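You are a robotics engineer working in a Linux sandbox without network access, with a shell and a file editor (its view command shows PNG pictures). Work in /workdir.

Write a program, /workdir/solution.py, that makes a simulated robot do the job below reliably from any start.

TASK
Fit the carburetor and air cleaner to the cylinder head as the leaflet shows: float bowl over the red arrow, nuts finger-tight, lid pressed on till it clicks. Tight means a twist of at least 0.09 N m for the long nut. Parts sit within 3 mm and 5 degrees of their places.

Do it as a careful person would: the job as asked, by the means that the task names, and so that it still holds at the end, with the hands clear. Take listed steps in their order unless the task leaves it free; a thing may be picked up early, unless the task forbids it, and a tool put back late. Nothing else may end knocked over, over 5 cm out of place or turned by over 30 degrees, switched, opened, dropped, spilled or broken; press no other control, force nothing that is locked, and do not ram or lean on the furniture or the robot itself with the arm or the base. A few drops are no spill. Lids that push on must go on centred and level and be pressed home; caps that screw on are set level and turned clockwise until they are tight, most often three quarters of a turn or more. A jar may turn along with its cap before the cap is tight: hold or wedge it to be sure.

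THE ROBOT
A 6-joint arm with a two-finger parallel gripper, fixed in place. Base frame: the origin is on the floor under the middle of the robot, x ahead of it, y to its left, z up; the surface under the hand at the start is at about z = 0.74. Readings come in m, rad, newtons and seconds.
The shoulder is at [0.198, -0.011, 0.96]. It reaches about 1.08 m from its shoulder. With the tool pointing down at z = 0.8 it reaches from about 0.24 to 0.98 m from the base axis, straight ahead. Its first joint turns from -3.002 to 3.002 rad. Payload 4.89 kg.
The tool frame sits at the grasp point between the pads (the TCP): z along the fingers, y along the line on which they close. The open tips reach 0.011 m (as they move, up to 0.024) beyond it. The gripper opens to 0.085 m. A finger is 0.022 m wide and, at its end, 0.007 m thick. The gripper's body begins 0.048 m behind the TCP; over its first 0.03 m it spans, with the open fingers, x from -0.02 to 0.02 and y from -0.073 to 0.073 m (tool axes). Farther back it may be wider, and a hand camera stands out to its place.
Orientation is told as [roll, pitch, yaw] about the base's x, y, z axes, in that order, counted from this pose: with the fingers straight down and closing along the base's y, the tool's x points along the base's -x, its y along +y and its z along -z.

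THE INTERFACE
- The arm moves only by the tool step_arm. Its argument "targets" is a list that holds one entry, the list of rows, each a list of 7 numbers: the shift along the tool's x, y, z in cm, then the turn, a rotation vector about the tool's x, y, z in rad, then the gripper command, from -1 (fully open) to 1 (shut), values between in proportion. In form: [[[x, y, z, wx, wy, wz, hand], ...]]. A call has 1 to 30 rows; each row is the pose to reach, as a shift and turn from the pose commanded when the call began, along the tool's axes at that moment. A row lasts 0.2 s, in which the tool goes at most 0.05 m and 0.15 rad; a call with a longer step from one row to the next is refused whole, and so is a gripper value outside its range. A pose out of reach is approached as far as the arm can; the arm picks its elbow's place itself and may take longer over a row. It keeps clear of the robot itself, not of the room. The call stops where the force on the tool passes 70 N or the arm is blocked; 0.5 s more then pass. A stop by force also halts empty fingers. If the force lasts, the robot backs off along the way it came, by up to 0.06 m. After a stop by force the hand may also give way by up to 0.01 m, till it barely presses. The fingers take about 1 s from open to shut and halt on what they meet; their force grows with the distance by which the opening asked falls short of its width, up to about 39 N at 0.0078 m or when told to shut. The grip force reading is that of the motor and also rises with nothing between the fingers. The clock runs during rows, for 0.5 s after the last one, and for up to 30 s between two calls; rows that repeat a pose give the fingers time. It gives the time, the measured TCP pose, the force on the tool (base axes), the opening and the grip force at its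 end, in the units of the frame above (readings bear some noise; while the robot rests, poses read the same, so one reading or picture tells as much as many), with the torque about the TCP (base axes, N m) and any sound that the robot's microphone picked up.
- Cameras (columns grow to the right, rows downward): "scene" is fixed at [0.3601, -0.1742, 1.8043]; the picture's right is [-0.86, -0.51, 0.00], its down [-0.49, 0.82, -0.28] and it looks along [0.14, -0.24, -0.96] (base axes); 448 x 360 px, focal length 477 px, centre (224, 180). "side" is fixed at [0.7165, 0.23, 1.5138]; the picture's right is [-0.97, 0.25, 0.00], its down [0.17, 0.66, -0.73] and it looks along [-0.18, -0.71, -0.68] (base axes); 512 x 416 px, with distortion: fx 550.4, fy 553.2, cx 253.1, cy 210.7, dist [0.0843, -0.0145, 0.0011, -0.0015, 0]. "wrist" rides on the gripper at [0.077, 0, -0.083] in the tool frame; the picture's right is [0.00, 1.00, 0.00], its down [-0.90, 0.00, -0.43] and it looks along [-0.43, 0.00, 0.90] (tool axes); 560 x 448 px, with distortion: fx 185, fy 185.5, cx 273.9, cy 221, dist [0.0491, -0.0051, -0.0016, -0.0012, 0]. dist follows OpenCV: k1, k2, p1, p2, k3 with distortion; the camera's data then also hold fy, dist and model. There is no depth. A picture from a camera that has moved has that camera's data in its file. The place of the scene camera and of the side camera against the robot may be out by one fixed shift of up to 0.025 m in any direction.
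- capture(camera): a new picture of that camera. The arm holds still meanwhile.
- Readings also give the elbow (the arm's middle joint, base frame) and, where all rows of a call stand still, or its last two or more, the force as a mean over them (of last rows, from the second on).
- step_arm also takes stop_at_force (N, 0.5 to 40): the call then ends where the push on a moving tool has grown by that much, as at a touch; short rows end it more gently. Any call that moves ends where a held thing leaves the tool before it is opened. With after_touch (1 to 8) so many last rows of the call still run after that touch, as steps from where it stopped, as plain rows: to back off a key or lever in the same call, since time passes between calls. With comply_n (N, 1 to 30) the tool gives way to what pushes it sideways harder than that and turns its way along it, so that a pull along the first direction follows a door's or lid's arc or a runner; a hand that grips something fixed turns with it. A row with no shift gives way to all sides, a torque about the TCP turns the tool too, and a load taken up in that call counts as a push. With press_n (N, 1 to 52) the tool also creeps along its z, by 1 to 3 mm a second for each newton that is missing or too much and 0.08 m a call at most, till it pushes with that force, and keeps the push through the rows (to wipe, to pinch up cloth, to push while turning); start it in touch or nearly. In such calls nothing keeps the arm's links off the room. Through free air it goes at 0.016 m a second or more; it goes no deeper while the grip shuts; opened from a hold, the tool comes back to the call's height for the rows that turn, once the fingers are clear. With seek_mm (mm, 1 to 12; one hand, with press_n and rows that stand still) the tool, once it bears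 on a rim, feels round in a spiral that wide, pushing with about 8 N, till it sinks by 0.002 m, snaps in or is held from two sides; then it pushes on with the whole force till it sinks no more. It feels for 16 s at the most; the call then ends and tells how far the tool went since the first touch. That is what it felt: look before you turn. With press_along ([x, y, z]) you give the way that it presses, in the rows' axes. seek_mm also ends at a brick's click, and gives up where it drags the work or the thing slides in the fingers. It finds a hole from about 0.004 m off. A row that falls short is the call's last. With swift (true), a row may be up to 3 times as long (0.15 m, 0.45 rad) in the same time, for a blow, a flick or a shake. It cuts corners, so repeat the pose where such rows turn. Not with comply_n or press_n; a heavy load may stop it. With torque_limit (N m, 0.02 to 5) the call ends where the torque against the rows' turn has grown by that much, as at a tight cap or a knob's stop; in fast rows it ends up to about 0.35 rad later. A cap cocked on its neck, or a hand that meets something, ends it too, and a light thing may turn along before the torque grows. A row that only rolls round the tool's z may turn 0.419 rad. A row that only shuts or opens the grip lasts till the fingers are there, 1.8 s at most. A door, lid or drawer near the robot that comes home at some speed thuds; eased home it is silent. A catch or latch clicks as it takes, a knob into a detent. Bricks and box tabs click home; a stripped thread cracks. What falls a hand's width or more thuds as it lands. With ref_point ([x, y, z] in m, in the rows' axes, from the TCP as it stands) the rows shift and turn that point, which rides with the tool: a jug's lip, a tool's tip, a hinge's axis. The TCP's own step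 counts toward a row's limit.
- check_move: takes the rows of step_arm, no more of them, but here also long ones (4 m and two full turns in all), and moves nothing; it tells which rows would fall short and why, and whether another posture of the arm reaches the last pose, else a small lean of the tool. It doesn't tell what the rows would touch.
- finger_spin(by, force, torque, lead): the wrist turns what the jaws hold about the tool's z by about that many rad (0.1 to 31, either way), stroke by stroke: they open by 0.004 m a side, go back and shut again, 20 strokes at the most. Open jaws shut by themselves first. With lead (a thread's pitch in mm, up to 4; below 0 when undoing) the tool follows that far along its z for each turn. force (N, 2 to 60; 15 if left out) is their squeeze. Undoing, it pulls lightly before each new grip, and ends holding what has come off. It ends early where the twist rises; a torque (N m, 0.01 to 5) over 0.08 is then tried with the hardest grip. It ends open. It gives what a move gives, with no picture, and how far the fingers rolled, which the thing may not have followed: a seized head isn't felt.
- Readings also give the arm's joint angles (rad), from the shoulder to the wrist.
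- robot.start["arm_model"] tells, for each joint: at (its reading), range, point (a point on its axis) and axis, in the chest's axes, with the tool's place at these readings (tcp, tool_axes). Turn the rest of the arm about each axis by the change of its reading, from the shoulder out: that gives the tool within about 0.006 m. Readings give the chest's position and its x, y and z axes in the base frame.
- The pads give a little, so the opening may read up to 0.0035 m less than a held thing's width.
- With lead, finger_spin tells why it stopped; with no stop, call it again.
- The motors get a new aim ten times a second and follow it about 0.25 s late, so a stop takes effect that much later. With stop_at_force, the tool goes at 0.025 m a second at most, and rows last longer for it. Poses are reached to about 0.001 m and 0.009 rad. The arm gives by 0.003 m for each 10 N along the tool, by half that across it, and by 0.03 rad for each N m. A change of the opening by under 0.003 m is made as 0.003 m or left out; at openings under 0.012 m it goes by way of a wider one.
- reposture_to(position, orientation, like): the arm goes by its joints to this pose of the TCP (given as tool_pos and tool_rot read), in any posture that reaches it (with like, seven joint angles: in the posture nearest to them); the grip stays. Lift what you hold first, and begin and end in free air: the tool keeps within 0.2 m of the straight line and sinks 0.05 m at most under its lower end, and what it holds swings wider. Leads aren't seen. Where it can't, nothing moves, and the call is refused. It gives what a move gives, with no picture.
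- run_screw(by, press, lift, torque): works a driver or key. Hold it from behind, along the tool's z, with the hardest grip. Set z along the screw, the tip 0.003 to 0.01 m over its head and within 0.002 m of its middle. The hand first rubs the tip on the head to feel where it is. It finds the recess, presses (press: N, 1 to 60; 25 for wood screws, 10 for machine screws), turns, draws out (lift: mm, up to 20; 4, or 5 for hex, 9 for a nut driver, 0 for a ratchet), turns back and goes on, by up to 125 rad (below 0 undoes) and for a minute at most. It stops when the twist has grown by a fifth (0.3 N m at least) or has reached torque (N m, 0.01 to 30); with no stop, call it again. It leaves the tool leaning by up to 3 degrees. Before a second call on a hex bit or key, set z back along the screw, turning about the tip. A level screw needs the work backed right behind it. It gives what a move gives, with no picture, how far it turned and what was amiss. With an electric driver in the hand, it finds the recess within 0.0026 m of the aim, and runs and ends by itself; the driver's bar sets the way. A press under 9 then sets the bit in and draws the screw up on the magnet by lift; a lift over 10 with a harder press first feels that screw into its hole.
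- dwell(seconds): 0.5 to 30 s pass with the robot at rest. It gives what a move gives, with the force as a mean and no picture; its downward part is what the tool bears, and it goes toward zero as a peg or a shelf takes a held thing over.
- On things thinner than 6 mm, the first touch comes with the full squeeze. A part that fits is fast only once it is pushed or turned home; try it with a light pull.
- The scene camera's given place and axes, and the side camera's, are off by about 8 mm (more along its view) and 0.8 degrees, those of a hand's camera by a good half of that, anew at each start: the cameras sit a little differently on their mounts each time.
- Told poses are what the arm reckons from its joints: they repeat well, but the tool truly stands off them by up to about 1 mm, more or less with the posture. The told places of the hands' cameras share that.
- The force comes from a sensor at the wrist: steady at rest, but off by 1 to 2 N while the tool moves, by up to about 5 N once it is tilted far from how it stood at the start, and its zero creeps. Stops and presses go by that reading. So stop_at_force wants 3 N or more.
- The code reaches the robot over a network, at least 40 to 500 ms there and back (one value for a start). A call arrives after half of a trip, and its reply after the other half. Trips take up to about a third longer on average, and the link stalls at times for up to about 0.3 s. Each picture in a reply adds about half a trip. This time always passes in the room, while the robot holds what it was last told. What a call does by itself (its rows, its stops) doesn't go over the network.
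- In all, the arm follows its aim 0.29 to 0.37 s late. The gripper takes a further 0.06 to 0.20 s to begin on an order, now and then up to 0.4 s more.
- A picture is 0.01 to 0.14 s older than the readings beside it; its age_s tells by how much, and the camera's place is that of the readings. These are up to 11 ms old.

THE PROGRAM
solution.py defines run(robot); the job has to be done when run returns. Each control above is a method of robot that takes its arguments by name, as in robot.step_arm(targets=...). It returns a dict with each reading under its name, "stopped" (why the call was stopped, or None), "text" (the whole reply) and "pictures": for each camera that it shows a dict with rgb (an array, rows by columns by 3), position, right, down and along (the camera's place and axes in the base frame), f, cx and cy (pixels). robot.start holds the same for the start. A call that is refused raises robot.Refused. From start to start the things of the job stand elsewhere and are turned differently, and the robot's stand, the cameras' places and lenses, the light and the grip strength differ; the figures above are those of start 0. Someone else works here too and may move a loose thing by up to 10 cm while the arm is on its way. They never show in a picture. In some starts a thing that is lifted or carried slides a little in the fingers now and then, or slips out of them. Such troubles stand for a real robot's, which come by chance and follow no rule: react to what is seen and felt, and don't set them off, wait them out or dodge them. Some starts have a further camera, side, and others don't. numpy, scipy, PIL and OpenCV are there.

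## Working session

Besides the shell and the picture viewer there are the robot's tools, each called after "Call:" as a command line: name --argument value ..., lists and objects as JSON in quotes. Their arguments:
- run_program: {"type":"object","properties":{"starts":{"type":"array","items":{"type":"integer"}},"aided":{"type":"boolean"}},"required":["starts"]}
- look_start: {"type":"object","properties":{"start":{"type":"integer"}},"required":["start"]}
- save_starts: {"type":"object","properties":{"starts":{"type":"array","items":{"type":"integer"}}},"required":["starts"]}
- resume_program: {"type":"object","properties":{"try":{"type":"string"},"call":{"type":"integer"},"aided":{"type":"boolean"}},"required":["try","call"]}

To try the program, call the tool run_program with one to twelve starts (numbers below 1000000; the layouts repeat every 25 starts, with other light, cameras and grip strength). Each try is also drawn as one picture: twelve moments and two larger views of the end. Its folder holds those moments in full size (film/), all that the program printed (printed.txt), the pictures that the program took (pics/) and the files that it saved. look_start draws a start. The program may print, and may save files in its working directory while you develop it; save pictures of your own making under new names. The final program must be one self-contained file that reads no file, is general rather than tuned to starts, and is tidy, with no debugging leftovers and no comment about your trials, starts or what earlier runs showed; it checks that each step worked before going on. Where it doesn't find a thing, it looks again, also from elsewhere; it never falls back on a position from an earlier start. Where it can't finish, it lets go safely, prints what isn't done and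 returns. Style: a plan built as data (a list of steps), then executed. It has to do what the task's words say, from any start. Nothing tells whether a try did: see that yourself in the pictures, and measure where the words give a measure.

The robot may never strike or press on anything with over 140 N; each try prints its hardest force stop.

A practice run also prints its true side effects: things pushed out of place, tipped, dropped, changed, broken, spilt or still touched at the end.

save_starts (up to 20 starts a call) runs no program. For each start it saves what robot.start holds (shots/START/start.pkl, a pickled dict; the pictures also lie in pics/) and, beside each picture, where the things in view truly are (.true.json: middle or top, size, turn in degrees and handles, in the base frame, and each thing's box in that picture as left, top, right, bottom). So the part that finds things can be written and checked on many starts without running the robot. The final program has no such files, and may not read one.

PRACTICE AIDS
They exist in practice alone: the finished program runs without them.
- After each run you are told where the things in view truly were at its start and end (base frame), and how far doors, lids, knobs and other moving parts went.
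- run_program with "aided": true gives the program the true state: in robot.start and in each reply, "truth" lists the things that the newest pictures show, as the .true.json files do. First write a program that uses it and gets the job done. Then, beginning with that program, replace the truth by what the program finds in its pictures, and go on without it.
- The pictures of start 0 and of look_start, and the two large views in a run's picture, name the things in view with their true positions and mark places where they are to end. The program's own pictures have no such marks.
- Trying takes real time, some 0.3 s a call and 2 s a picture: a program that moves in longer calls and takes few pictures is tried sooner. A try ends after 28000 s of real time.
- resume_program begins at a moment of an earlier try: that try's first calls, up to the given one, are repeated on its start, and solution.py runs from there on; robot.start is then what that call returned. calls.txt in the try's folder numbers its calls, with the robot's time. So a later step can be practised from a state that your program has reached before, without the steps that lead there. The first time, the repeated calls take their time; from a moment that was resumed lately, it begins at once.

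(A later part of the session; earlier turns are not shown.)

View /workdir/v/m0.png

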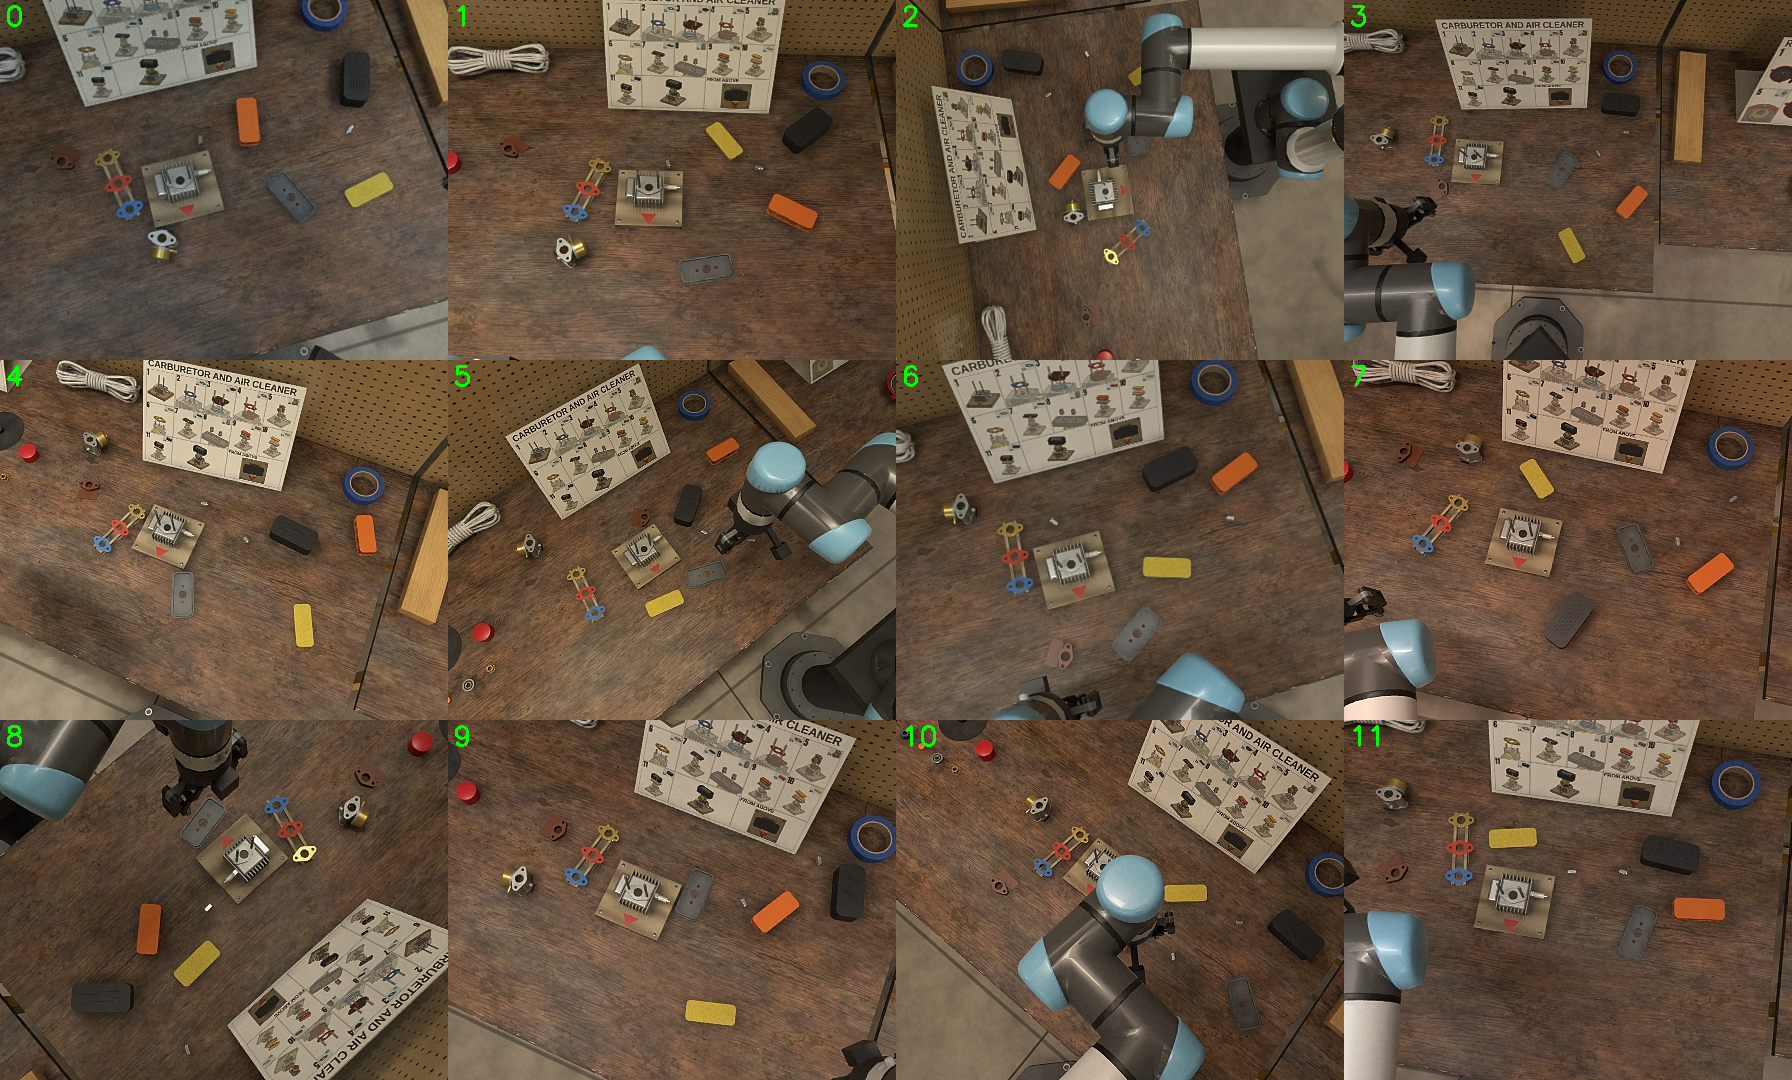

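View /workdir/v/m1.png

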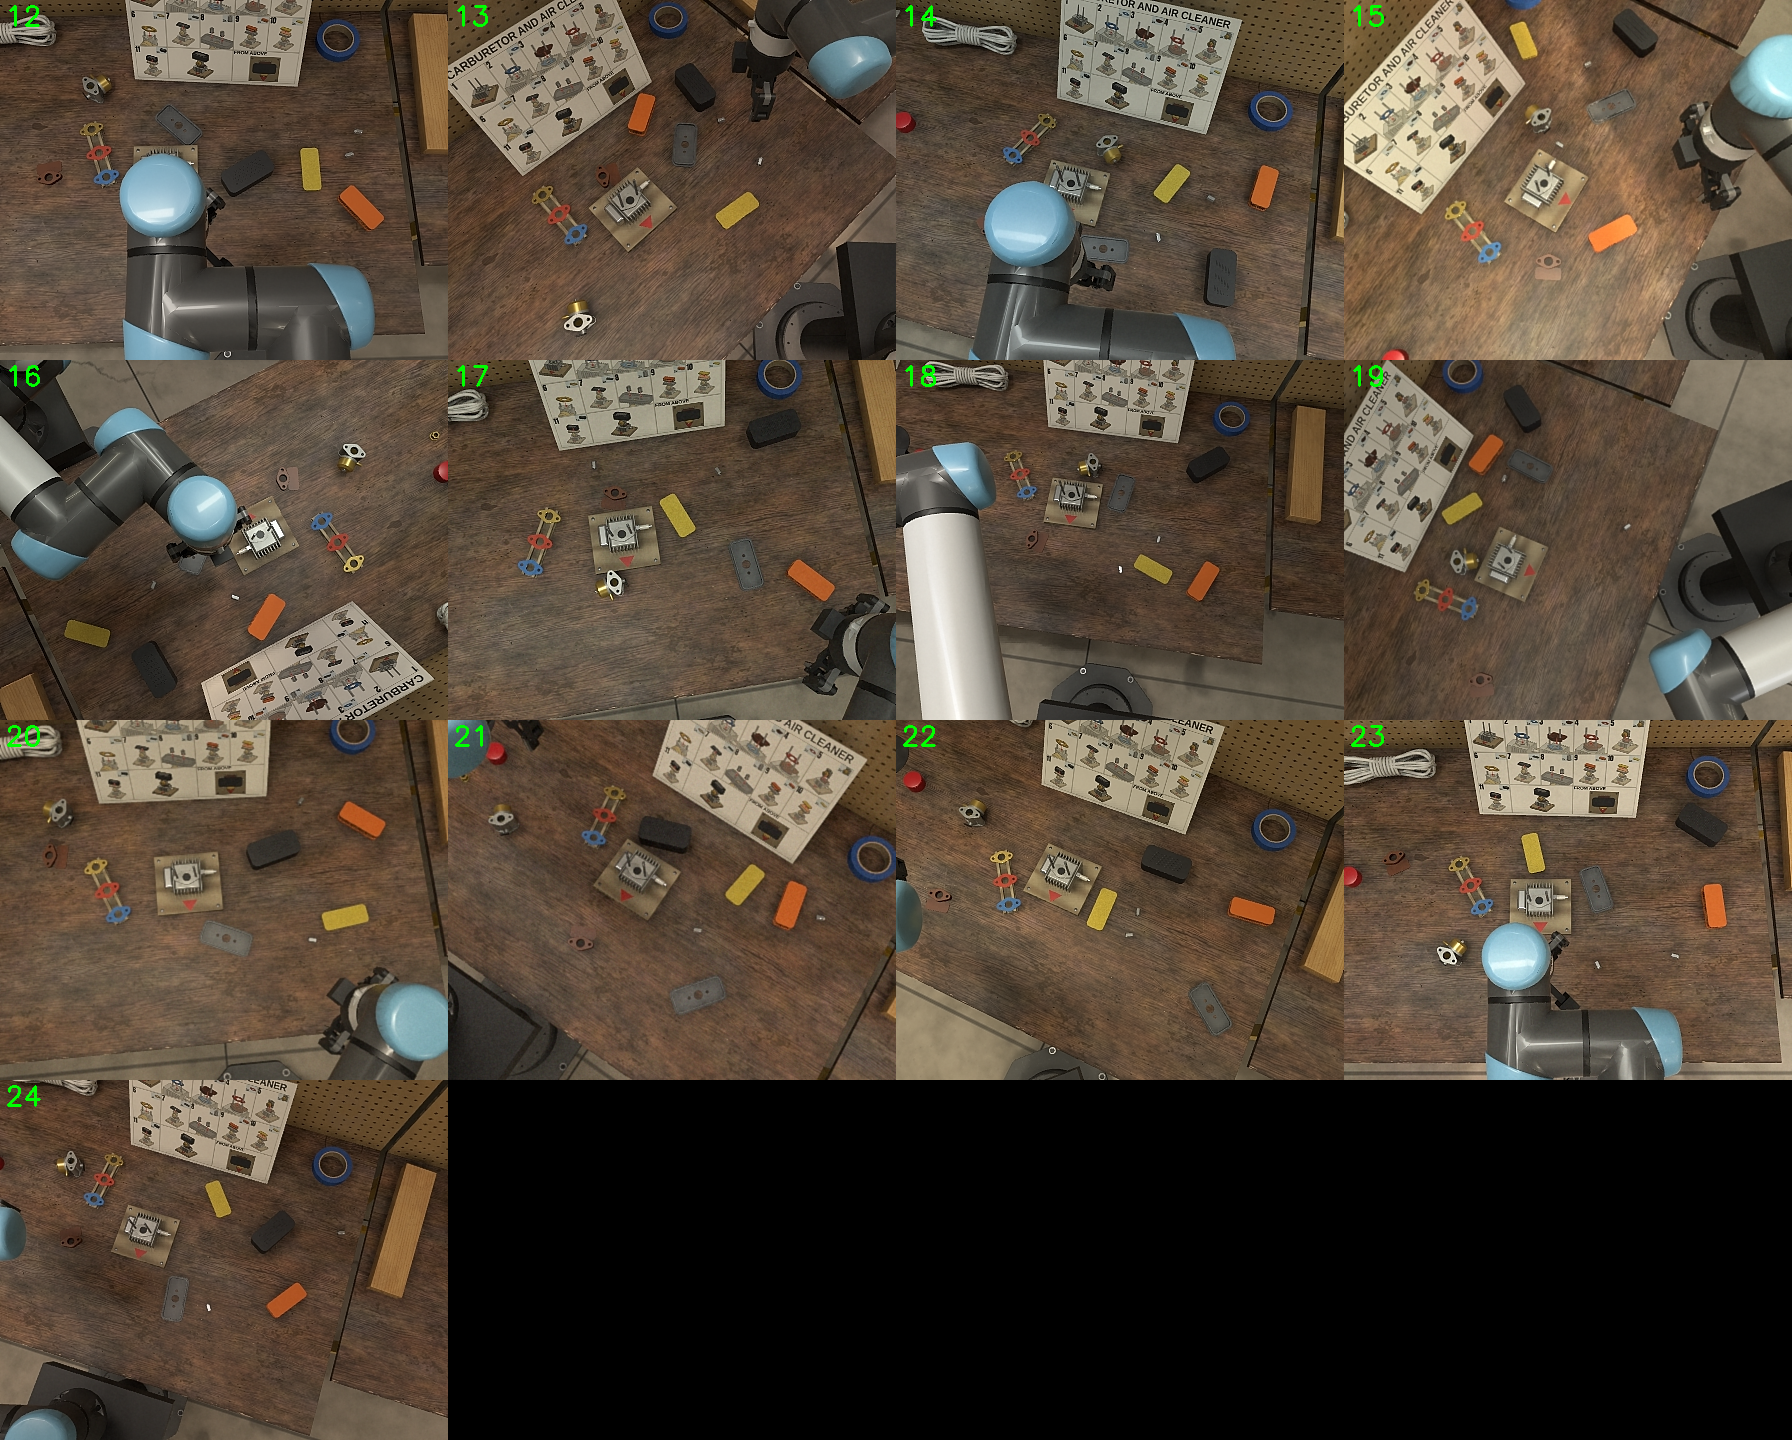

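```bash
cd /workdir; cat > dev/tab.py <<'E'
import json,numpy as np
for s in range(25):
    T={}
    for c in ['scene','wrist','side']:
        for t in json.load(open(f'shots/{s}/pics/000_{c}.true.json'))['things']:
            T[(t['name'],tuple(t['centre']))]=t
    print(s,len(T))
    print('   '+' | '.join(f"{t['name'][:12]} {t['centre'][0]:.2f},{t['centre'][1]:.2f},{t['centre'][2]:.3f} r{np.hypot(*t['centre'][:2]):.2f} y{t['yaw']:.0f} t{t['tilt']}" for k,t in sorted(T.items())))
    if s<4: print({t['name']:t['size'] for t in T.values()})
E
python3 dev/tab.py
```

```text
0 11
   air cleaner  0.35,-0.47,0.746 r0.59 y-21 t0 | air cleaner  0.36,-0.79,0.761 r0.87 y115 t0 | carburetor 0.54,-0.23,0.766 r0.59 y-161 t0 | carburetor g 0.70,-0.30,0.755 r0.76 y-125 t0 | foam pad 0.21,-0.57,0.744 r0.61 y56 t0 | insulator bl 0.84,-0.29,0.747 r0.89 y-170 t0 | long nut 0.31,-0.68,0.747 r0.75 y88 t93 | long nut 0.60,-0.48,0.747 r0.77 y-63 t93 | pleated filt 0.53,-0.57,0.754 r0.78 y-55 t0 | port gasket 0.65,-0.26,0.755 r0.70 y-125 t0 | spacer plate 0.76,-0.34,0.756 r0.83 y-125 t0
{'port gasket': [0.061, 0.035, 0.002], 'insulator block': [0.06, 0.057, 0.014], 'carburetor gasket': [0.061, 0.035, 0.002], 'carburetor': [0.064, 0.075, 0.052], 'spacer plate': [0.059, 0.033, 0.004], 'air cleaner base': [0.124, 0.06, 0.012], 'pleated filter': [0.109, 0.045, 0.028], 'foam pad': [0.108, 0.044, 0.009], 'long nut': [0.014, 0.014, 0.018], 'air cleaner lid': [0.124, 0.06, 0.043]}
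1 11
   air cleaner  0.59,0.07,0.746 r0.60 y101 t0 | air cleaner  0.95,-0.19,0.761 r0.97 y-51 t0 | carburetor 0.62,0.37,0.766 r0.72 y27 t0 | carburetor g 0.78,0.35,0.755 r0.86 y-112 t0 | foam pad 0.93,0.02,0.744 r0.93 y-144 t0 | insulator bl 0.90,0.55,0.747 r1.05 y-127 t0 | long nut 0.85,-0.07,0.747 r0.85 y75 t93 | long nut 0.86,0.16,0.747 r0.87 y16 t93 | pleated filt 0.73,-0.14,0.754 r0.74 y63 t0 | port gasket 0.72,0.37,0.755 r0.81 y-112 t0 | spacer plate 0.84,0.33,0.756 r0.90 y-112 t0
{'port gasket': [0.061, 0.035, 0.002], 'insulator block': [0.06, 0.057, 0.014], 'carburetor gasket': [0.061, 0.035, 0.002], 'carburetor': [0.064, 0.075, 0.052], 'spacer plate': [0.059, 0.033, 0.004], 'air cleaner base': [0.124, 0.06, 0.012], 'pleated filter': [0.109, 0.045, 0.028], 'foam pad': [0.108, 0.044, 0.009], 'long nut': [0.014, 0.014, 0.018], 'air cleaner lid': [0.124, 0.06, 0.043]}
2 11
   air cleaner  0.50,-0.01,0.746 r0.50 y93 t0 | air cleaner  0.82,-0.30,0.761 r0.87 y163 t0 | carburetor 0.72,0.20,0.766 r0.75 y2 t0 | carburetor g 0.57,0.31,0.755 r0.65 y-56 t0 | foam pad 0.44,-0.21,0.744 r0.49 y27 t0 | insulator bl 0.72,0.52,0.747 r0.88 y90 t0 | long nut 0.61,-0.30,0.747 r0.68 y111 t93 | long nut 0.75,-0.18,0.747 r0.77 y27 t93 | pleated filt 0.73,0.07,0.754 r0.74 y-136 t0 | port gasket 0.52,0.27,0.755 r0.59 y-56 t0 | spacer plate 0.63,0.35,0.756 r0.72 y-56 t0
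{'port gasket': [0.061, 0.035, 0.002], 'insulator block': [0.06, 0.057, 0.014], 'carburetor gasket': [0.061, 0.035, 0.002], 'carburetor': [0.064, 0.075, 0.052], 'spacer plate': [0.059, 0.033, 0.004], 'air cleaner base': [0.124, 0.06, 0.012], 'pleated filter': [0.109, 0.045, 0.028], 'foam pad': [0.108, 0.044, 0.009], 'long nut': [0.014, 0.014, 0.018], 'air cleaner lid': [0.124, 0.06, 0.043]}
3 11
   air cleaner  0.48,-0.58,0.746 r0.76 y105 t0 | air cleaner  0.52,-0.88,0.761 r1.02 y-138 t0 | carburetor 0.94,-0.22,0.766 r0.96 y31 t0 | carburetor g 0.82,-0.34,0.755 r0.89 y-136 t0 | foam pad 0.28,-0.45,0.744 r0.53 y-13 t0 | insulator bl 0.70,-0.25,0.747 r0.74 y-14 t0 | long nut 0.43,-0.83,0.747 r0.94 y43 t93 | long nut 0.44,-0.71,0.747 r0.84 y-10 t93 | pleated filt 0.25,-0.68,0.754 r0.72 y-84 t0 | port gasket 0.78,-0.30,0.755 r0.83 y-136 t0 | spacer plate 0.87,-0.39,0.756 r0.95 y-136 t0
{'port gasket': [0.061, 0.035, 0.002], 'insulator block': [0.06, 0.057, 0.014], 'carburetor gasket': [0.061, 0.035, 0.002], 'carburetor': [0.064, 0.075, 0.052], 'spacer plate': [0.059, 0.033, 0.004], 'air cleaner base': [0.124, 0.06, 0.012], 'pleated filter': [0.109, 0.045, 0.028], 'foam pad': [0.108, 0.044, 0.009], 'long nut': [0.014, 0.014, 0.018], 'air cleaner lid': [0.124, 0.06, 0.043]}
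4 11
   air cleaner  0.53,0.05,0.746 r0.53 y-157 t0 | air cleaner  0.79,-0.17,0.761 r0.81 y-96 t0 | carburetor 0.85,0.48,0.766 r0.97 y62 t0 | carburetor g 0.63,0.28,0.755 r0.69 y-109 t0 | foam pad 0.57,-0.27,0.744 r0.63 y-157 t0 | insulator bl 0.70,0.43,0.747 r0.82 y104 t0 | long nut 0.73,-0.05,0.747 r0.74 y58 t93 | long nut 0.79,0.10,0.747 r0.80 y102 t93 | pleated filt 0.87,-0.35,0.754 r0.94 y22 t0 | port gasket 0.57,0.31,0.755 r0.65 y-109 t0 | spacer plate 0.69,0.26,0.756 r0.74 y-109 t0
5 11
   air cleaner  0.56,0.24,0.746 r0.61 y-109 t0 | air cleaner  0.77,0.15,0.761 r0.78 y125 t0 | carburetor 0.93,0.62,0.766 r1.12 y161 t0 | carburetor g 0.72,0.56,0.755 r0.91 y-97 t0 | foam pad 0.56,0.39,0.744 r0.68 y78 t0 | insulator bl 0.83,0.29,0.747 r0.88 y-45 t0 | long nut 0.56,0.06,0.747 r0.57 y52 t93 | long nut 0.67,0.16,0.747 r0.69 y-151 t93 | pleated filt 0.86,-0.06,0.754 r0.86 y-93 t0 | port gasket 0.66,0.56,0.755 r0.86 y-97 t0 | spacer plate 0.78,0.55,0.756 r0.96 y-97 t0
6 11
   air cleaner  0.54,0.25,0.746 r0.59 y123 t0 | air cleaner  0.88,0.07,0.761 r0.88 y-79 t0 | carburetor 0.91,0.57,0.766 r1.07 y168 t0 | carburetor g 0.78,0.47,0.755 r0.91 y-94 t0 | foam pad 0.66,0.14,0.744 r0.68 y72 t0 | insulator bl 0.54,0.43,0.747 r0.69 y-31 t0 | long nut 0.73,-0.03,0.747 r0.73 y-112 t93 | long nut 0.83,0.37,0.747 r0.91 y-140 t93 | pleated filt 0.83,-0.07,0.754 r0.83 y112 t0 | port gasket 0.71,0.47,0.755 r0.85 y-94 t0 | spacer plate 0.84,0.47,0.756 r0.96 y-94 t0
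7 12
   air cleaner  0.53,-0.61,0.746 r0.81 y167 t0 | air cleaner  0.46,-0.39,0.761 r0.60 y111 t0 | carburetor 0.96,-0.41,0.766 r1.05 y44 t0 | carburetor g 0.83,-0.25,0.755 r0.87 y-159 t0 | foam pad 0.81,-0.51,0.744 r0.96 y-1 t0 | gasket stand 0.83,-0.25,0.747 r0.87 y-159 t0 | insulator bl 1.04,-0.27,0.747 r1.08 y126 t0 | long nut 0.49,-0.71,0.747 r0.86 y151 t93 | long nut 0.50,-0.89,0.747 r1.02 y92 t93 | pleated filt 0.38,-0.72,0.754 r0.82 y94 t0 | port gasket 0.81,-0.19,0.755 r0.83 y-159 t0 | spacer plate 0.85,-0.31,0.756 r0.91 y-159 t0
8 12
   air cleaner  0.49,0.34,0.746 r0.60 y102 t0 | air cleaner  0.64,-0.08,0.761 r0.64 y-133 t0 | carburetor 0.71,0.61,0.766 r0.93 y107 t0 | carburetor g 0.64,0.48,0.755 r0.80 y-104 t0 | foam pad 0.72,0.12,0.744 r0.73 y-88 t0 | gasket stand 0.64,0.48,0.747 r0.80 y-104 t0 | insulator bl 0.66,0.71,0.747 r0.97 y6 t0 | long nut 0.64,0.22,0.747 r0.68 y94 t93 | long nut 0.84,-0.02,0.747 r0.84 y-21 t93 | pleated filt 0.59,0.09,0.754 r0.60 y-46 t0 | port gasket 0.57,0.49,0.755 r0.76 y-104 t0 | spacer plate 0.70,0.46,0.756 r0.84 y-104 t0
9 11
   air cleaner  0.61,-0.42,0.746 r0.74 y135 t0 | air cleaner  0.48,-0.74,0.761 r0.88 y149 t0 | carburetor 0.78,-0.05,0.766 r0.79 y142 t0 | carburetor g 0.79,-0.23,0.755 r0.82 y-145 t0 | foam pad 0.35,-0.35,0.744 r0.49 y62 t0 | insulator bl 0.89,-0.16,0.747 r0.90 y-53 t0 | long nut 0.55,-0.51,0.747 r0.75 y0 t93 | long nut 0.58,-0.72,0.747 r0.93 y159 t93 | pleated filt 0.50,-0.57,0.754 r0.76 y-74 t0 | port gasket 0.75,-0.17,0.755 r0.77 y-145 t0 | spacer plate 0.82,-0.28,0.756 r0.87 y-145 t0
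10 11
   air cleaner  0.36,-0.59,0.746 r0.69 y-175 t0 | air cleaner  0.51,-0.74,0.761 r0.90 y-141 t0 | carburetor 0.92,-0.13,0.766 r0.93 y132 t0 | carburetor g 0.79,-0.19,0.755 r0.82 y-142 t0 | foam pad 0.65,-0.49,0.744 r0.81 y-96 t0 | insulator bl 0.73,-0.03,0.747 r0.73 y-139 t0 | long nut 0.49,-0.44,0.747 r0.66 y2 t93 | long nut 0.55,-0.61,0.747 r0.83 y-100 t93 | pleated filt 0.56,-0.34,0.754 r0.66 y126 t0 | port gasket 0.75,-0.14,0.755 r0.77 y-142 t0 | spacer plate 0.83,-0.24,0.756 r0.87 y-142 t0
11 12
   air cleaner  0.65,0.26,0.746 r0.70 y-149 t0 | air cleaner  0.81,0.35,0.761 r0.88 y-49 t0 | carburetor 0.38,0.83,0.766 r0.92 y131 t0 | carburetor g 0.43,0.64,0.755 r0.78 y-35 t0 | foam pad 0.55,0.59,0.744 r0.81 y148 t0 | gasket stand 0.43,0.64,0.747 r0.77 y-35 t0 | insulator bl 0.28,0.69,0.747 r0.74 y2 t0 | long nut 0.61,0.45,0.747 r0.76 y145 t93 | long nut 0.70,0.38,0.747 r0.80 y127 t93 | pleated filt 0.79,0.22,0.754 r0.82 y142 t0 | port gasket 0.40,0.59,0.755 r0.71 y-35 t0 | spacer plate 0.47,0.69,0.756 r0.84 y-35 t0
12 11
   air cleaner  0.71,-0.40,0.746 r0.82 y1 t0 | air cleaner  0.50,-0.43,0.761 r0.66 y75 t0 | carburetor 0.93,-0.33,0.766 r0.99 y-7 t0 | carburetor g 0.80,-0.22,0.755 r0.83 y-116 t0 | foam pad 0.40,-0.55,0.744 r0.68 y135 t0 | insulator bl 0.85,-0.10,0.747 r0.86 y-125 t0 | long nut 0.35,-0.64,0.747 r0.73 y58 t93 | long nut 0.38,-0.70,0.747 r0.80 y-148 t93 | pleated filt 0.25,-0.55,0.754 r0.60 y-5 t0 | port gasket 0.74,-0.19,0.755 r0.77 y-116 t0 | spacer plate 0.86,-0.25,0.756 r0.89 y-116 t0
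13 11
   air cleaner  0.52,-0.47,0.746 r0.70 y88 t0 | air cleaner  0.50,-0.63,0.761 r0.80 y125 t0 | carburetor 0.74,-0.04,0.766 r0.75 y18 t0 | carburetor g 0.82,-0.27,0.755 r0.86 y-136 t0 | foam pad 0.39,-0.30,0.744 r0.49 y-142 t0 | insulator bl 0.71,-0.38,0.747 r0.81 y110 t0 | long nut 0.34,-0.43,0.747 r0.54 y75 t93 | long nut 0.43,-0.54,0.747 r0.69 y-161 t93 | pleated filt 0.64,-0.55,0.754 r0.84 y-103 t0 | port gasket 0.77,-0.22,0.755 r0.80 y-136 t0 | spacer plate 0.86,-0.32,0.756 r0.92 y-136 t0
14 11
   air cleaner  0.59,0.19,0.746 r0.62 y-82 t0 | air cleaner  0.59,-0.09,0.761 r0.60 y-175 t0 | carburetor 0.84,0.24,0.766 r0.88 y-50 t0 | carburetor g 0.83,0.45,0.755 r0.95 y-114 t0 | foam pad 0.80,0.07,0.744 r0.80 y156 t0 | insulator bl 0.59,0.47,0.747 r0.75 y-44 t0 | long nut 0.65,0.07,0.747 r0.66 y-157 t93 | long nut 0.78,-0.04,0.747 r0.78 y-106 t93 | pleated filt 0.84,-0.16,0.754 r0.85 y172 t0 | port gasket 0.77,0.48,0.755 r0.91 y-114 t0 | spacer plate 0.89,0.43,0.756 r0.99 y-114 t0
15 11
   air cleaner  0.33,-0.64,0.746 r0.72 y12 t0 | air cleaner  0.22,-0.82,0.761 r0.85 y-65 t0 | carburetor 0.52,-0.65,0.766 r0.83 y30 t0 | carburetor g 0.73,-0.41,0.755 r0.84 y-153 t0 | foam pad 0.51,-0.89,0.744 r1.02 y97 t0 | insulator bl 0.58,-0.29,0.747 r0.65 y-17 t0 | long nut 0.36,-0.77,0.747 r0.85 y-164 t93 | long nut 0.48,-0.57,0.747 r0.75 y134 t93 | pleated filt 0.41,-0.33,0.754 r0.53 y-167 t0 | port gasket 0.70,-0.35,0.755 r0.79 y-153 t0 | spacer plate 0.76,-0.47,0.756 r0.89 y-153 t0
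16 13
   air cleaner  0.52,0.25,0.746 r0.58 y131 t0 | air cleaner  0.73,0.03,0.761 r0.73 y4 t0 | carburetor 0.50,0.69,0.766 r0.86 y37 t0 | carburetor g 0.67,0.57,0.755 r0.88 y-82 t0 | carburetor l 0.91,0.32,0.873 r0.96 y-90 t0 | foam pad 0.58,-0.08,0.744 r0.58 y47 t0 | gasket stand 0.67,0.57,0.747 r0.88 y-82 t0 | insulator bl 0.47,0.54,0.747 r0.71 y-24 t0 | long nut 0.55,0.12,0.747 r0.56 y-48 t93 | long nut 0.67,0.28,0.747 r0.72 y44 t93 | pleated filt 0.75,0.32,0.754 r0.81 y-60 t0 | port gasket 0.60,0.56,0.755 r0.82 y-82 t0 | spacer plate 0.73,0.58,0.756 r0.93 y-82 t0
17 11
   air cleaner  0.41,-0.59,0.746 r0.72 y-39 t0 | air cleaner  0.55,-0.91,0.761 r1.06 y-126 t0 | carburetor 0.64,-0.36,0.766 r0.73 y149 t0 | carburetor g 0.84,-0.35,0.755 r0.91 y-161 t0 | foam pad 0.61,-0.59,0.744 r0.85 y-23 t0 | insulator bl 0.76,-0.54,0.747 r0.93 y26 t0 | long nut 0.60,-0.74,0.747 r0.95 y-22 t93 | long nut 0.85,-0.57,0.747 r1.03 y131 t93 | pleated filt 0.27,-0.65,0.754 r0.70 y178 t0 | port gasket 0.82,-0.28,0.755 r0.87 y-161 t0 | spacer plate 0.86,-0.41,0.756 r0.95 y-161 t0
18 11
   air cleaner  0.77,0.01,0.746 r0.77 y-9 t0 | air cleaner  0.89,-0.24,0.761 r0.92 y-52 t0 | carburetor 0.83,0.12,0.766 r0.84 y-157 t0 | carburetor g 0.78,0.33,0.755 r0.85 y-59 t0 | foam pad 0.55,-0.11,0.744 r0.56 y68 t0 | insulator bl 0.58,0.24,0.747 r0.63 y170 t0 | long nut 0.53,-0.02,0.747 r0.53 y-163 t93 | long nut 0.64,-0.12,0.747 r0.65 y172 t93 | pleated filt 0.53,-0.25,0.754 r0.59 y154 t0 | port gasket 0.73,0.30,0.755 r0.78 y-59 t0 | spacer plate 0.84,0.36,0.756 r0.91 y-59 t0
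19 11
   air cleaner  0.57,-0.53,0.746 r0.78 y-50 t0 | air cleaner  0.53,-0.69,0.761 r0.87 y-81 t0 | carburetor 0.83,-0.34,0.766 r0.89 y-102 t0 | carburetor g 0.91,-0.27,0.755 r0.94 y-133 t0 | foam pad 0.79,-0.48,0.744 r0.92 y11 t0 | insulator bl 0.89,-0.04,0.747 r0.89 y-15 t0 | long nut 0.39,-0.27,0.747 r0.48 y-166 t93 | long nut 0.65,-0.52,0.747 r0.83 y-131 t93 | pleated filt 0.67,-0.60,0.754 r0.90 y-146 t0 | port gasket 0.86,-0.22,0.755 r0.89 y-133 t0 | spacer plate 0.95,-0.31,0.756 r1.00 y-133 t0
20 11
   air cleaner  0.49,-0.39,0.746 r0.62 y21 t0 | air cleaner  0.54,-0.62,0.761 r0.82 y60 t0 | carburetor 1.00,-0.36,0.766 r1.07 y109 t0 | carburetor g 0.78,-0.29,0.755 r0.84 y-113 t0 | foam pad 0.30,-0.61,0.744 r0.68 y-127 t0 | insulator bl 0.94,-0.28,0.747 r0.98 y127 t0 | long nut 0.33,-0.52,0.747 r0.61 y-147 t93 | long nut 0.57,-0.77,0.747 r0.96 y-86 t93 | pleated filt 0.42,-0.83,0.754 r0.93 y8 t0 | port gasket 0.72,-0.27,0.755 r0.77 y-113 t0 | spacer plate 0.84,-0.32,0.756 r0.90 y-113 t0
21 12
   air cleaner  0.41,-0.47,0.746 r0.62 y142 t0 | air cleaner  0.69,-0.19,0.761 r0.72 y-71 t0 | carburetor 0.50,0.16,0.766 r0.53 y136 t0 | carburetor g 0.65,-0.04,0.755 r0.65 y-78 t0 | foam pad 0.69,-0.42,0.744 r0.81 y172 t0 | gasket stand 0.65,-0.04,0.747 r0.65 y-78 t0 | insulator bl 0.37,-0.17,0.747 r0.41 y-65 t0 | long nut 0.54,-0.39,0.747 r0.66 y-64 t93 | long nut 0.72,-0.61,0.747 r0.95 y115 t93 | pleated filt 0.70,-0.54,0.754 r0.89 y-170 t0 | port gasket 0.59,-0.05,0.755 r0.59 y-78 t0 | spacer plate 0.72,-0.03,0.756 r0.72 y-78 t0
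22 12
   air cleaner  0.18,-0.56,0.746 r0.58 y9 t0 | air cleaner  0.55,-0.59,0.761 r0.81 y-132 t0 | carburetor 0.86,-0.16,0.766 r0.88 y49 t0 | carburetor g 0.66,-0.18,0.755 r0.68 y-98 t0 | foam pad 0.50,-0.39,0.744 r0.64 y137 t0 | gasket stand 0.66,-0.18,0.747 r0.68 y-98 t0 | insulator bl 0.67,-0.01,0.747 r0.67 y58 t0 | long nut 0.41,-0.43,0.747 r0.60 y-107 t93 | long nut 0.46,-0.48,0.747 r0.66 y-27 t93 | pleated filt 0.36,-0.75,0.754 r0.83 y-127 t0 | port gasket 0.59,-0.17,0.755 r0.62 y-98 t0 | spacer plate 0.72,-0.19,0.756 r0.75 y-98 t0
23 11
   air cleaner  0.58,-0.50,0.746 r0.76 y-27 t0 | air cleaner  0.50,-0.81,0.761 r0.95 y-170 t0 | carburetor 0.71,-0.13,0.766 r0.73 y7 t0 | carburetor g 0.81,-0.27,0.755 r0.86 y-106 t0 | foam pad 0.76,-0.45,0.744 r0.88 y-32 t0 | insulator bl 1.00,-0.18,0.747 r1.02 y71 t0 | long nut 0.32,-0.51,0.747 r0.60 y31 t93 | long nut 0.44,-0.36,0.747 r0.56 y-22 t93 | pleated filt 0.33,-0.67,0.754 r0.75 y-41 t0 | port gasket 0.75,-0.26,0.755 r0.79 y-106 t0 | spacer plate 0.88,-0.29,0.756 r0.92 y-106 t0
24 14
   air cleaner  0.42,-0.13,0.746 r0.44 y-173 t0 | air cleaner  0.67,-0.34,0.761 r0.75 y149 t0 | axle nut 0.55,0.53,0.746 r0.76 y-78 t0 | carburetor 0.69,0.27,0.766 r0.74 y-157 t0 | carburetor g 0.68,0.17,0.755 r0.70 y-96 t0 | foam pad 0.73,-0.16,0.744 r0.75 y38 t0 | gasket stand 0.68,0.17,0.747 r0.70 y-96 t0 | hub cap 0.64,0.49,0.754 r0.81 y-90 t0 | insulator bl 0.50,0.20,0.747 r0.54 y-60 t0 | long nut 0.42,-0.23,0.747 r0.48 y-148 t93 | long nut 0.73,-0.53,0.747 r0.90 y-74 t93 | pleated filt 0.50,-0.42,0.754 r0.66 y-37 t0 | port gasket 0.62,0.18,0.755 r0.64 y-96 t0 | spacer plate 0.75,0.16,0.756 r0.77 y-96 t0
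```

```bash
cd /workdir; cat > dev/tab2.py <<'E'
import json,numpy as np,pickle
np.set_printoptions(precision=3,suppress=True,linewidth=200)
for s in range(25):
    d=pickle.load(open(f'shots/{s}/start.pkl','rb'))
    m=d['arm_model']; P=np.array(m['point'])
    T={}
    for c in ['scene','wrist','side']:
        for t in json.load(open(f'shots/{s}/pics/000_{c}.true.json'))['things']:
            T[(t['name'],tuple(t['centre']))]=t
    rs=sorted([(round(float(np.hypot(t['centre'][0]-P[0,0],t['centre'][1]-P[0,1])),3),t['name']) for t in T.values()])[::-1]
    print(s,P[0],np.linalg.norm(P[3]-P[1]).round(3),np.linalg.norm(P[4]-P[3]).round(3),np.array(m['at']),rs[:4])
    for t in T.values():
        if t['name'] in('gasket stand','carburetor leaflet') or 'leaf' in t['name'] or 'head' in t['name']: print('      ',t)
E
python3 dev/tab2.py
```

```text
0 [0.06 0.   0.  ] 0.445 0.392 [-1.648  0.172  0.     1.589  1.76   1.571 -1.647] [(0.847, 'air cleaner lid'), (0.836, 'insulator block'), (0.772, 'spacer plate'), (0.738, 'pleated filter')]
1 [0.06 0.   0.  ] 0.445 0.392 [ 0.643 -0.225  0.     1.87   1.645  1.571  0.643] [(1.0, 'insulator block'), (0.915, 'air cleaner lid'), (0.869, 'foam pad'), (0.846, 'spacer plate')]
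2 [0.06 0.   0.  ] 0.445 0.392 [-0.168  0.027  0.     1.603  1.629  1.571 -0.168] [(0.835, 'insulator block'), (0.813, 'air cleaner lid'), (0.716, 'long nut'), (0.694, 'carburetor')]
3 [0.06 0.   0.  ] 0.445 0.392 [-0.679  0.057  0.     1.605  1.662  1.571 -0.679] [(0.986, 'air cleaner lid'), (0.909, 'long nut'), (0.903, 'carburetor'), (0.898, 'spacer plate')]
4 [0.06 0.   0.  ] 0.445 0.392 [0.691 0.183 0.    1.475 1.658 1.57  0.691] [(0.92, 'carburetor'), (0.882, 'pleated filter'), (0.774, 'insulator block'), (0.75, 'air cleaner lid')]
5 [0.06 0.   0.  ] 0.445 0.392 [ 0.142 -0.     0.     1.733  1.733  1.571  0.143] [(1.073, 'carburetor'), (0.908, 'spacer plate'), (0.863, 'carburetor gasket'), (0.822, 'insulator block')]
6 [0.06 0.   0.  ] 0.445 0.392 [0.569 0.178 0.    1.552 1.73  1.571 0.569] [(1.024, 'carburetor'), (0.909, 'spacer plate'), (0.856, 'carburetor gasket'), (0.854, 'long nut')]
7 [0.06 0.   0.  ] 0.445 0.392 [-0.347  0.136  0.     1.67   1.806  1.571 -0.346] [(1.019, 'insulator block'), (0.993, 'long nut'), (0.991, 'carburetor'), (0.906, 'foam pad')]
       {'name': 'gasket stand', 'centre': [0.829, -0.25, 0.747], 'size': [0.038, 0.17, 0.014], 'yaw': -159.0, 'tilt': 0, 'foot_top_z': [0.74, 0.754], 'box': [181, 163, 242, 174]}
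8 [0.06 0.   0.  ] 0.445 0.392 [0.343 0.178 0.    1.488 1.667 1.569 0.344] [(0.928, 'insulator block'), (0.888, 'carburetor'), (0.788, 'spacer plate'), (0.781, 'long nut')]
       {'name': 'gasket stand', 'centre': [0.636, 0.477, 0.747], 'size': [0.038, 0.17, 0.014], 'yaw': -104.0, 'tilt': 0, 'foot_top_z': [0.74, 0.754], 'box': [178, 152, 255, 181]}
9 [0.06 0.   0.  ] 0.445 0.392 [-1.558 -0.039  0.     1.792  1.753  1.571 -1.559] [(0.891, 'long nut'), (0.853, 'air cleaner lid'), (0.844, 'insulator block'), (0.814, 'spacer plate')]
10 [0.06 0.   0.  ] 0.445 0.392 [-0.898  0.103  0.     1.676  1.779  1.57  -0.898] [(0.87, 'carburetor'), (0.864, 'air cleaner lid'), (0.81, 'spacer plate'), (0.787, 'long nut')]
11 [0.06 0.   0.  ] 0.445 0.392 [0.992 0.148 0.    1.536 1.684 1.571 0.992] [(0.893, 'carburetor'), (0.828, 'air cleaner lid'), (0.808, 'spacer plate'), (0.767, 'foam pad')]
       {'name': 'gasket stand', 'centre': [0.435, 0.641, 0.747], 'size': [0.038, 0.17, 0.014], 'yaw': -35.0, 'tilt': 0, 'foot_top_z': [0.74, 0.754], 'box': [178, 151, 239, 202]}
12 [0.06 0.   0.  ] 0.445 0.392 [-0.788 -0.207  0.     1.809  1.6    1.572 -0.789] [(0.93, 'carburetor'), (0.835, 'spacer plate'), (0.798, 'insulator block'), (0.771, 'carburetor gasket')]
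13 [0.06 0.   0.  ] 0.445 0.392 [-1.128  0.115  0.     1.687  1.801  1.571 -1.128] [(0.864, 'spacer plate'), (0.805, 'carburetor gasket'), (0.795, 'pleated filter'), (0.768, 'air cleaner lid')]
14 [0.06 0.   0.  ] 0.445 0.392 [ 0.155 -0.112  0.     1.844  1.733  1.571  0.154] [(0.932, 'spacer plate'), (0.893, 'carburetor gasket'), (0.858, 'port gasket'), (0.819, 'carburetor')]
15 [0.06 0.   0.  ] 0.445 0.392 [-1.269 -0.199  0.     1.807  1.609  1.571 -1.268] [(0.991, 'foam pad'), (0.842, 'spacer plate'), (0.838, 'air cleaner lid'), (0.828, 'long nut')]
16 [0.06 0.   0.  ] 0.445 0.392 [0.287 0.148 0.    1.586 1.738 1.571 0.287] [(0.907, 'carburetor leaflet'), (0.886, 'spacer plate'), (0.832, 'carburetor gasket'), (0.831, 'gasket stand')]
       {'name': 'carburetor leaflet', 'centre': [0.909, 0.32, 0.873], 'size': [0.42, 0.193, 0.265], 'yaw': -90.0, 'tilt': 0, 'foot_top_z': [0.74, 1.005], 'box': [0, 45, 209, 244]}
       {'name': 'gasket stand', 'centre': [0.668, 0.567, 0.747], 'size': [0.038, 0.17, 0.014], 'yaw': -82.0, 'tilt': 0, 'foot_top_z': [0.74, 0.754], 'box': [91, 256, 181, 298]}
17 [0.06 0.   0.  ] 0.445 0.392 [-1.414  0.059  0.     1.484  1.543  1.571 -1.414] [(1.03, 'air cleaner lid'), (0.981, 'long nut'), (0.916, 'long nut'), (0.898, 'spacer plate')]
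18 [0.06 0.   0.  ] 0.445 0.392 [0.398 0.134 0.    1.423 1.558 1.571 0.399] [(0.863, 'air cleaner lid'), (0.858, 'spacer plate'), (0.793, 'carburetor gasket'), (0.777, 'carburetor')]
19 [0.06 0.   0.  ] 0.445 0.392 [0.04  0.187 0.    1.506 1.693 1.571 0.04 ] [(0.946, 'spacer plate'), (0.887, 'carburetor gasket'), (0.873, 'foam pad'), (0.857, 'pleated filter')]
20 [0.06 0.   0.  ] 0.445 0.392 [-1.439 -0.176  0.     1.81   1.635  1.57  -1.439] [(1.01, 'carburetor'), (0.924, 'long nut'), (0.924, 'insulator block'), (0.9, 'pleated filter')]
21 [0.06 0.   0.  ] 0.445 0.392 [-0.226 -0.022  0.     1.572  1.548  1.57  -0.226] [(0.902, 'long nut'), (0.84, 'pleated filter'), (0.761, 'foam pad'), (0.658, 'air cleaner lid')]
       {'name': 'gasket stand', 'centre': [0.653, -0.038, 0.747], 'size': [0.038, 0.17, 0.014], 'yaw': -78.0, 'tilt': 0, 'foot_top_z': [0.74, 0.754], 'box': [190, 155, 239, 197]}
22 [0.06 0.   0.  ] 0.445 0.392 [-0.337 -0.023  0.     1.591  1.568  1.571 -0.337] [(0.819, 'carburetor'), (0.804, 'pleated filter'), (0.767, 'air cleaner lid'), (0.688, 'spacer plate')]
       {'name': 'gasket stand', 'centre': [0.655, -0.184, 0.747], 'size': [0.038, 0.17, 0.014], 'yaw': -98.0, 'tilt': 0, 'foot_top_z': [0.74, 0.754], 'box': [194, 139, 235, 181]}
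23 [0.06 0.   0.  ] 0.445 0.392 [-0.766 -0.002  0.     1.722  1.719  1.572 -0.767] [(0.958, 'insulator block'), (0.922, 'air cleaner lid'), (0.865, 'spacer plate'), (0.833, 'foam pad')]
24 [0.06 0.   0.  ] 0.445 0.392 [ 0.244 -0.072  0.     1.877  1.806  1.571  0.243] [(0.855, 'long nut'), (0.763, 'hub cap'), (0.715, 'axle nut'), (0.708, 'spacer plate')]
       {'name': 'gasket stand', 'centre': [0.684, 0.17, 0.747], 'size': [0.038, 0.17, 0.014], 'yaw': -96.0, 'tilt': 0, 'foot_top_z': [0.74, 0.754], 'box': [171, 137, 227, 169]}
```

```bash
cd /workdir; cat > dev/base.py <<'E'
import numpy as np, cv2, pickle, json, time
from scipy.spatial.transform import Rotation as Rot
R0=np.diag([-1.,1.,-1.])
def rotz(a): return Rot.from_euler('z',a).as_matrix()
def toolR(rpy): return Rot.from_euler('xyz',rpy).as_matrix()@R0
def pose(yaw,pitch=0): return rotz(yaw)@Rot.from_euler('y',-pitch).as_matrix()@R0
class Arm:
    def __init__(s,robot):
        s.r=robot; s.last=robot.start; s.g=-1.; s.n=0; s.log=[]
        s.p=np.array(s.last['tool_pos']); s.R=toolR(s.last['tool_rot'])
    def mp(s): return np.array(s.last['tool_pos'])
    def mR(s): return toolR(s.last['tool_rot'])
    def grip(s,w,n=3):
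        s.g=float(np.clip(1-2*w/0.085,-1,1))
        s.last=s.r.step_arm(targets=[[[0,0,0,0,0,0,s.g]]*n]); return s.last
    def go(s,p,R=None,step=0.045,turn=0.14,hold=0,**kw):
        p=np.array(p,float); R=s.R if R is None else R
        while True:
            d=s.R.T@(p-s.p); w=Rot.from_matrix(s.R.T@R).as_rotvec()
            n=int(max(1,np.ceil(np.linalg.norm(d)/step),np.ceil(np.linalg.norm(w)/turn)))
            m=min(n,30-hold)
            rows=[[*(d*100*i/n),*(w*i/n),s.g] for i in range(1,m+1)]
            rows+=[rows[-1]]*hold
            s.last=s.r.step_arm(targets=[[[float(x) for x in r] for r in rows]],**kw)
            if s.last['stopped'] or kw:
                s.p=s.mp(); s.R=s.mR()
                if s.last['stopped']: print('STOP',s.last['stopped'])
                return s.last
            s.p=s.p+s.R@d*m/n; s.R=s.R@Rot.from_rotvec(w*m/n).as_matrix()
            if m==n: return s.last
    def snap(s,name,cam='wrist'):
        r=s.r.capture(camera=cam)
        pic=r['pictures'][cam]
        s.log.append(dict(name=name,pic=pic,tool_pos=s.last['tool_pos'],tool_rot=s.last['tool_rot'],truth=r.get('truth'),grip=s.last['grip_width']))
        return pic
    def save(s,fn='log.pkl'): pickle.dump(s.log,open(fn,'wb'))
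CAM=np.array([0.077,0,-0.083])
E
cat > dev/e1.py <<'E'
def run(robot):
    a=Arm(robot)
    print(robot.start['truth'])
    R=pose(0,np.radians(37.5))
    a.go([0.6,0.32,1.08],R)
    print(a.last['text'], a.last.keys(), a.last['pictures'].keys())
    n=np.array([-0.89,0,0.45]); up=np.array([0.45,0,0.89]); b=np.array([0.8125,0.32,0.74])
    for h,ys,dist in [(0.25,[0.0],0.28),(0.23,[0.15,0.05,-0.05,-0.15],0.15),(0.16,[-0.15,-0.05,0.05,0.15],0.16)]:
        for y in ys:
            c=b+up*h+[0,y,0]+n*dist
            a.go(c-R@CAM,R)
            print(a.last['tool_pos'],a.p)
            a.snap('leaf')
    a.go([0.6,0.32,1.08],R)
    a.save()
E
cat dev/base.py dev/e1.py > solution.py
```

```text
(no output)
```

Call:
run_program --starts '[16]' --aided true

```text
start 16: the program ran to its end; ended at 27 s after 20 calls; force stops 0; side effects: none; picture: runs/004_start16/film.png
truly, at the start (base frame, m): port gasket middle [0.604, 0.558, 0.755], turned -82.0 degrees; insulator block middle [0.468, 0.536, 0.747], turned -24.0 degrees; carburetor gasket middle [0.669, 0.567, 0.755], turned -82.0 degrees; carburetor middle [0.499, 0.695, 0.766], turned 37.0 degrees; spacer plate middle [0.733, 0.576, 0.756], turned -82.0 degrees; air cleaner base middle [0.52, 0.25, 0.746], turned 131.0 degrees; pleated filter middle [0.746, 0.324, 0.754], turned -60.0 degrees; foam pad middle [0.579, -0.081, 0.744], turned 47.0 degrees; long nut middle [0.549, 0.115, 0.747], turned -48.0 degrees; long nut middle [0.669, 0.279, 0.747], turned 44.0 degrees; air cleaner lid middle [0.729, 0.03, 0.761], turned 4.0 degrees; carburetor leaflet middle [0.909, 0.32, 0.873], turned -90.0 degrees; gasket stand middle [0.668, 0.567, 0.747], turned -82.0 degrees
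truly, at the end (base frame, m): port gasket middle [0.604, 0.558, 0.755], turned -82.0 degrees; insulator block middle [0.468, 0.536, 0.747], turned -24.0 degrees; carburetor gasket middle [0.669, 0.567, 0.755], turned -82.0 degrees; carburetor middle [0.499, 0.695, 0.766], turned 37.0 degrees; spacer plate middle [0.733, 0.576, 0.756], turned -82.0 degrees; air cleaner base middle [0.52, 0.25, 0.746], turned 131.0 degrees; pleated filter middle [0.746, 0.324, 0.754], turned -60.0 degrees; foam pad middle [0.579, -0.081, 0.744], turned 47.0 degrees; long nut middle [0.549, 0.115, 0.747], turned -48.0 degrees; long nut middle [0.669, 0.279, 0.747], turned 44.0 degrees; air cleaner lid middle [0.729, 0.03, 0.761], turned 4.0 degrees; carburetor leaflet middle [0.909, 0.32, 0.873], turned -90.0 degrees; gasket stand middle [0.668, 0.567, 0.747], turned -82.0 degrees
 'centre': [0.733, 0.576, 0.756], 'size': [0.059, 0.033, 0.004], 'yaw': -82.0, 'tilt': 0, 'foot_top_z': [0.754, 0.758]}, {'name': 'air cleaner base', 'centre': [0.52, 0.25, 0.746], 'size': [0.124, 0.06, 0.012], 'yaw': 131.0, 'tilt': 0, 'foot_top_z': [0.74, 0.752]}, {'name': 'pleated filter', 'centre': [0.746, 0.324, 0.754], 'size': [0.109, 0.045, 0.028], 'yaw': -60.0, 'tilt': 0, 'foot_top_z': [0.74, 0.768]}, {'name': 'foam pad', 'centre': [0.579, -0.081, 0.744], 'size': [0.108, 0.044, 0.009], 'yaw': 47.0, 'tilt': 0, 'foot_top_z': [0.74, 0.749]}, {'name': 'long nut', 'centre': [0.549, 0.115, 0.747], 'size': [0.014, 0.014, 0.018], 'yaw': -48.0, 'tilt': 93, 'foot_top_z': [0.739, 0.754]}, {'name': 'long nut', 'centre': [0.669, 0.279, 0.747], 'size': [0.014, 0.014, 0.018], 'yaw': 44.0, 'tilt': 93, 'foot_top_z': [0.739, 0.754]}, {'name': 'air cleaner lid', 'centre': [0.729, 0.03, 0.761], 'size': [0.124, 0.06, 0.043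], 'yaw': 4.0, 'tilt': 0, 'foot_top_z': [0.74, 0.783]}, {'name': 'carburetor leaflet', 'centre': [0.909, 0.32, 0.873], 'size': [0.42, 0.193, 0.265], 'yaw': -90.0, 'tilt': 0, 'foot_top_z': [0.74, 1.005]}, {'name': 'gasket stand', 'centre': [0.668, 0.567, 0.747], 'size': [0.038, 0.17, 0.014], 'yaw': -82.0, 'tilt': 0, 'foot_top_z': [0.74, 0.754]}]
time_s: 1.8
tool_pos: [0.6001, 0.3202, 1.0805]
tool_rot: [-0.002, -0.649, 0.0]
contact_force: [1.7, -0.2, -1.0]
ft_torque: [0.04, 0.07, 0.03]
grip_width: 0.0852
finger_force: 0.1
joint angles: [0.415, 0.124, 0.0, 1.883, 2.613, 1.819, 0.339]
elbow: [0.1051, 0.028, 1.382]
joints allow a turn about the tool's z of: [2.618, -3.316]
chest position: [0.0, -0.0001, 0.96]
chest axes: [[1.0, 0.0, 0.0], [0.0, 1.0, 0.0], [0.0, 0.0, 1.0]] dict_keys(['stopped', 'text', 'time_s', 'tool_pos', 'tool_rot', 'contact_force', 'ft_torque', 'grip_width', 'finger_force', 'joint angles', 'elbow', "joints allow a turn about the tool's z of", 'chest position', 'chest axes', 'truth', 'pictures']) dict_keys([])
[0.7871, 0.3196, 1.0695] [0.78741541 0.32       1.0695263 ]
[0.8936, 0.4697, 0.9929] [0.89411541 0.47       0.9932263 ]
[0.8935, 0.3702, 0.9929] [0.89411541 0.37       0.9932263 ]
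[0.8933, 0.2699, 0.993] [0.89411541 0.27       0.9932263 ]
[0.8946, 0.1708, 0.9928] [0.89411541 0.17       0.9932263 ]
[0.8535, 0.1707, 0.9349] [0.85371541 0.17       0.9354263 ]
[0.8534, 0.2697, 0.9345] [0.85371541 0.27       0.9354263 ]
[0.853, 0.3705, 0.9352] [0.85371541 0.37       0.9354263 ]
[0.8534, 0.4702, 0.9353] [0.85371541 0.47       0.9354263 ]
```

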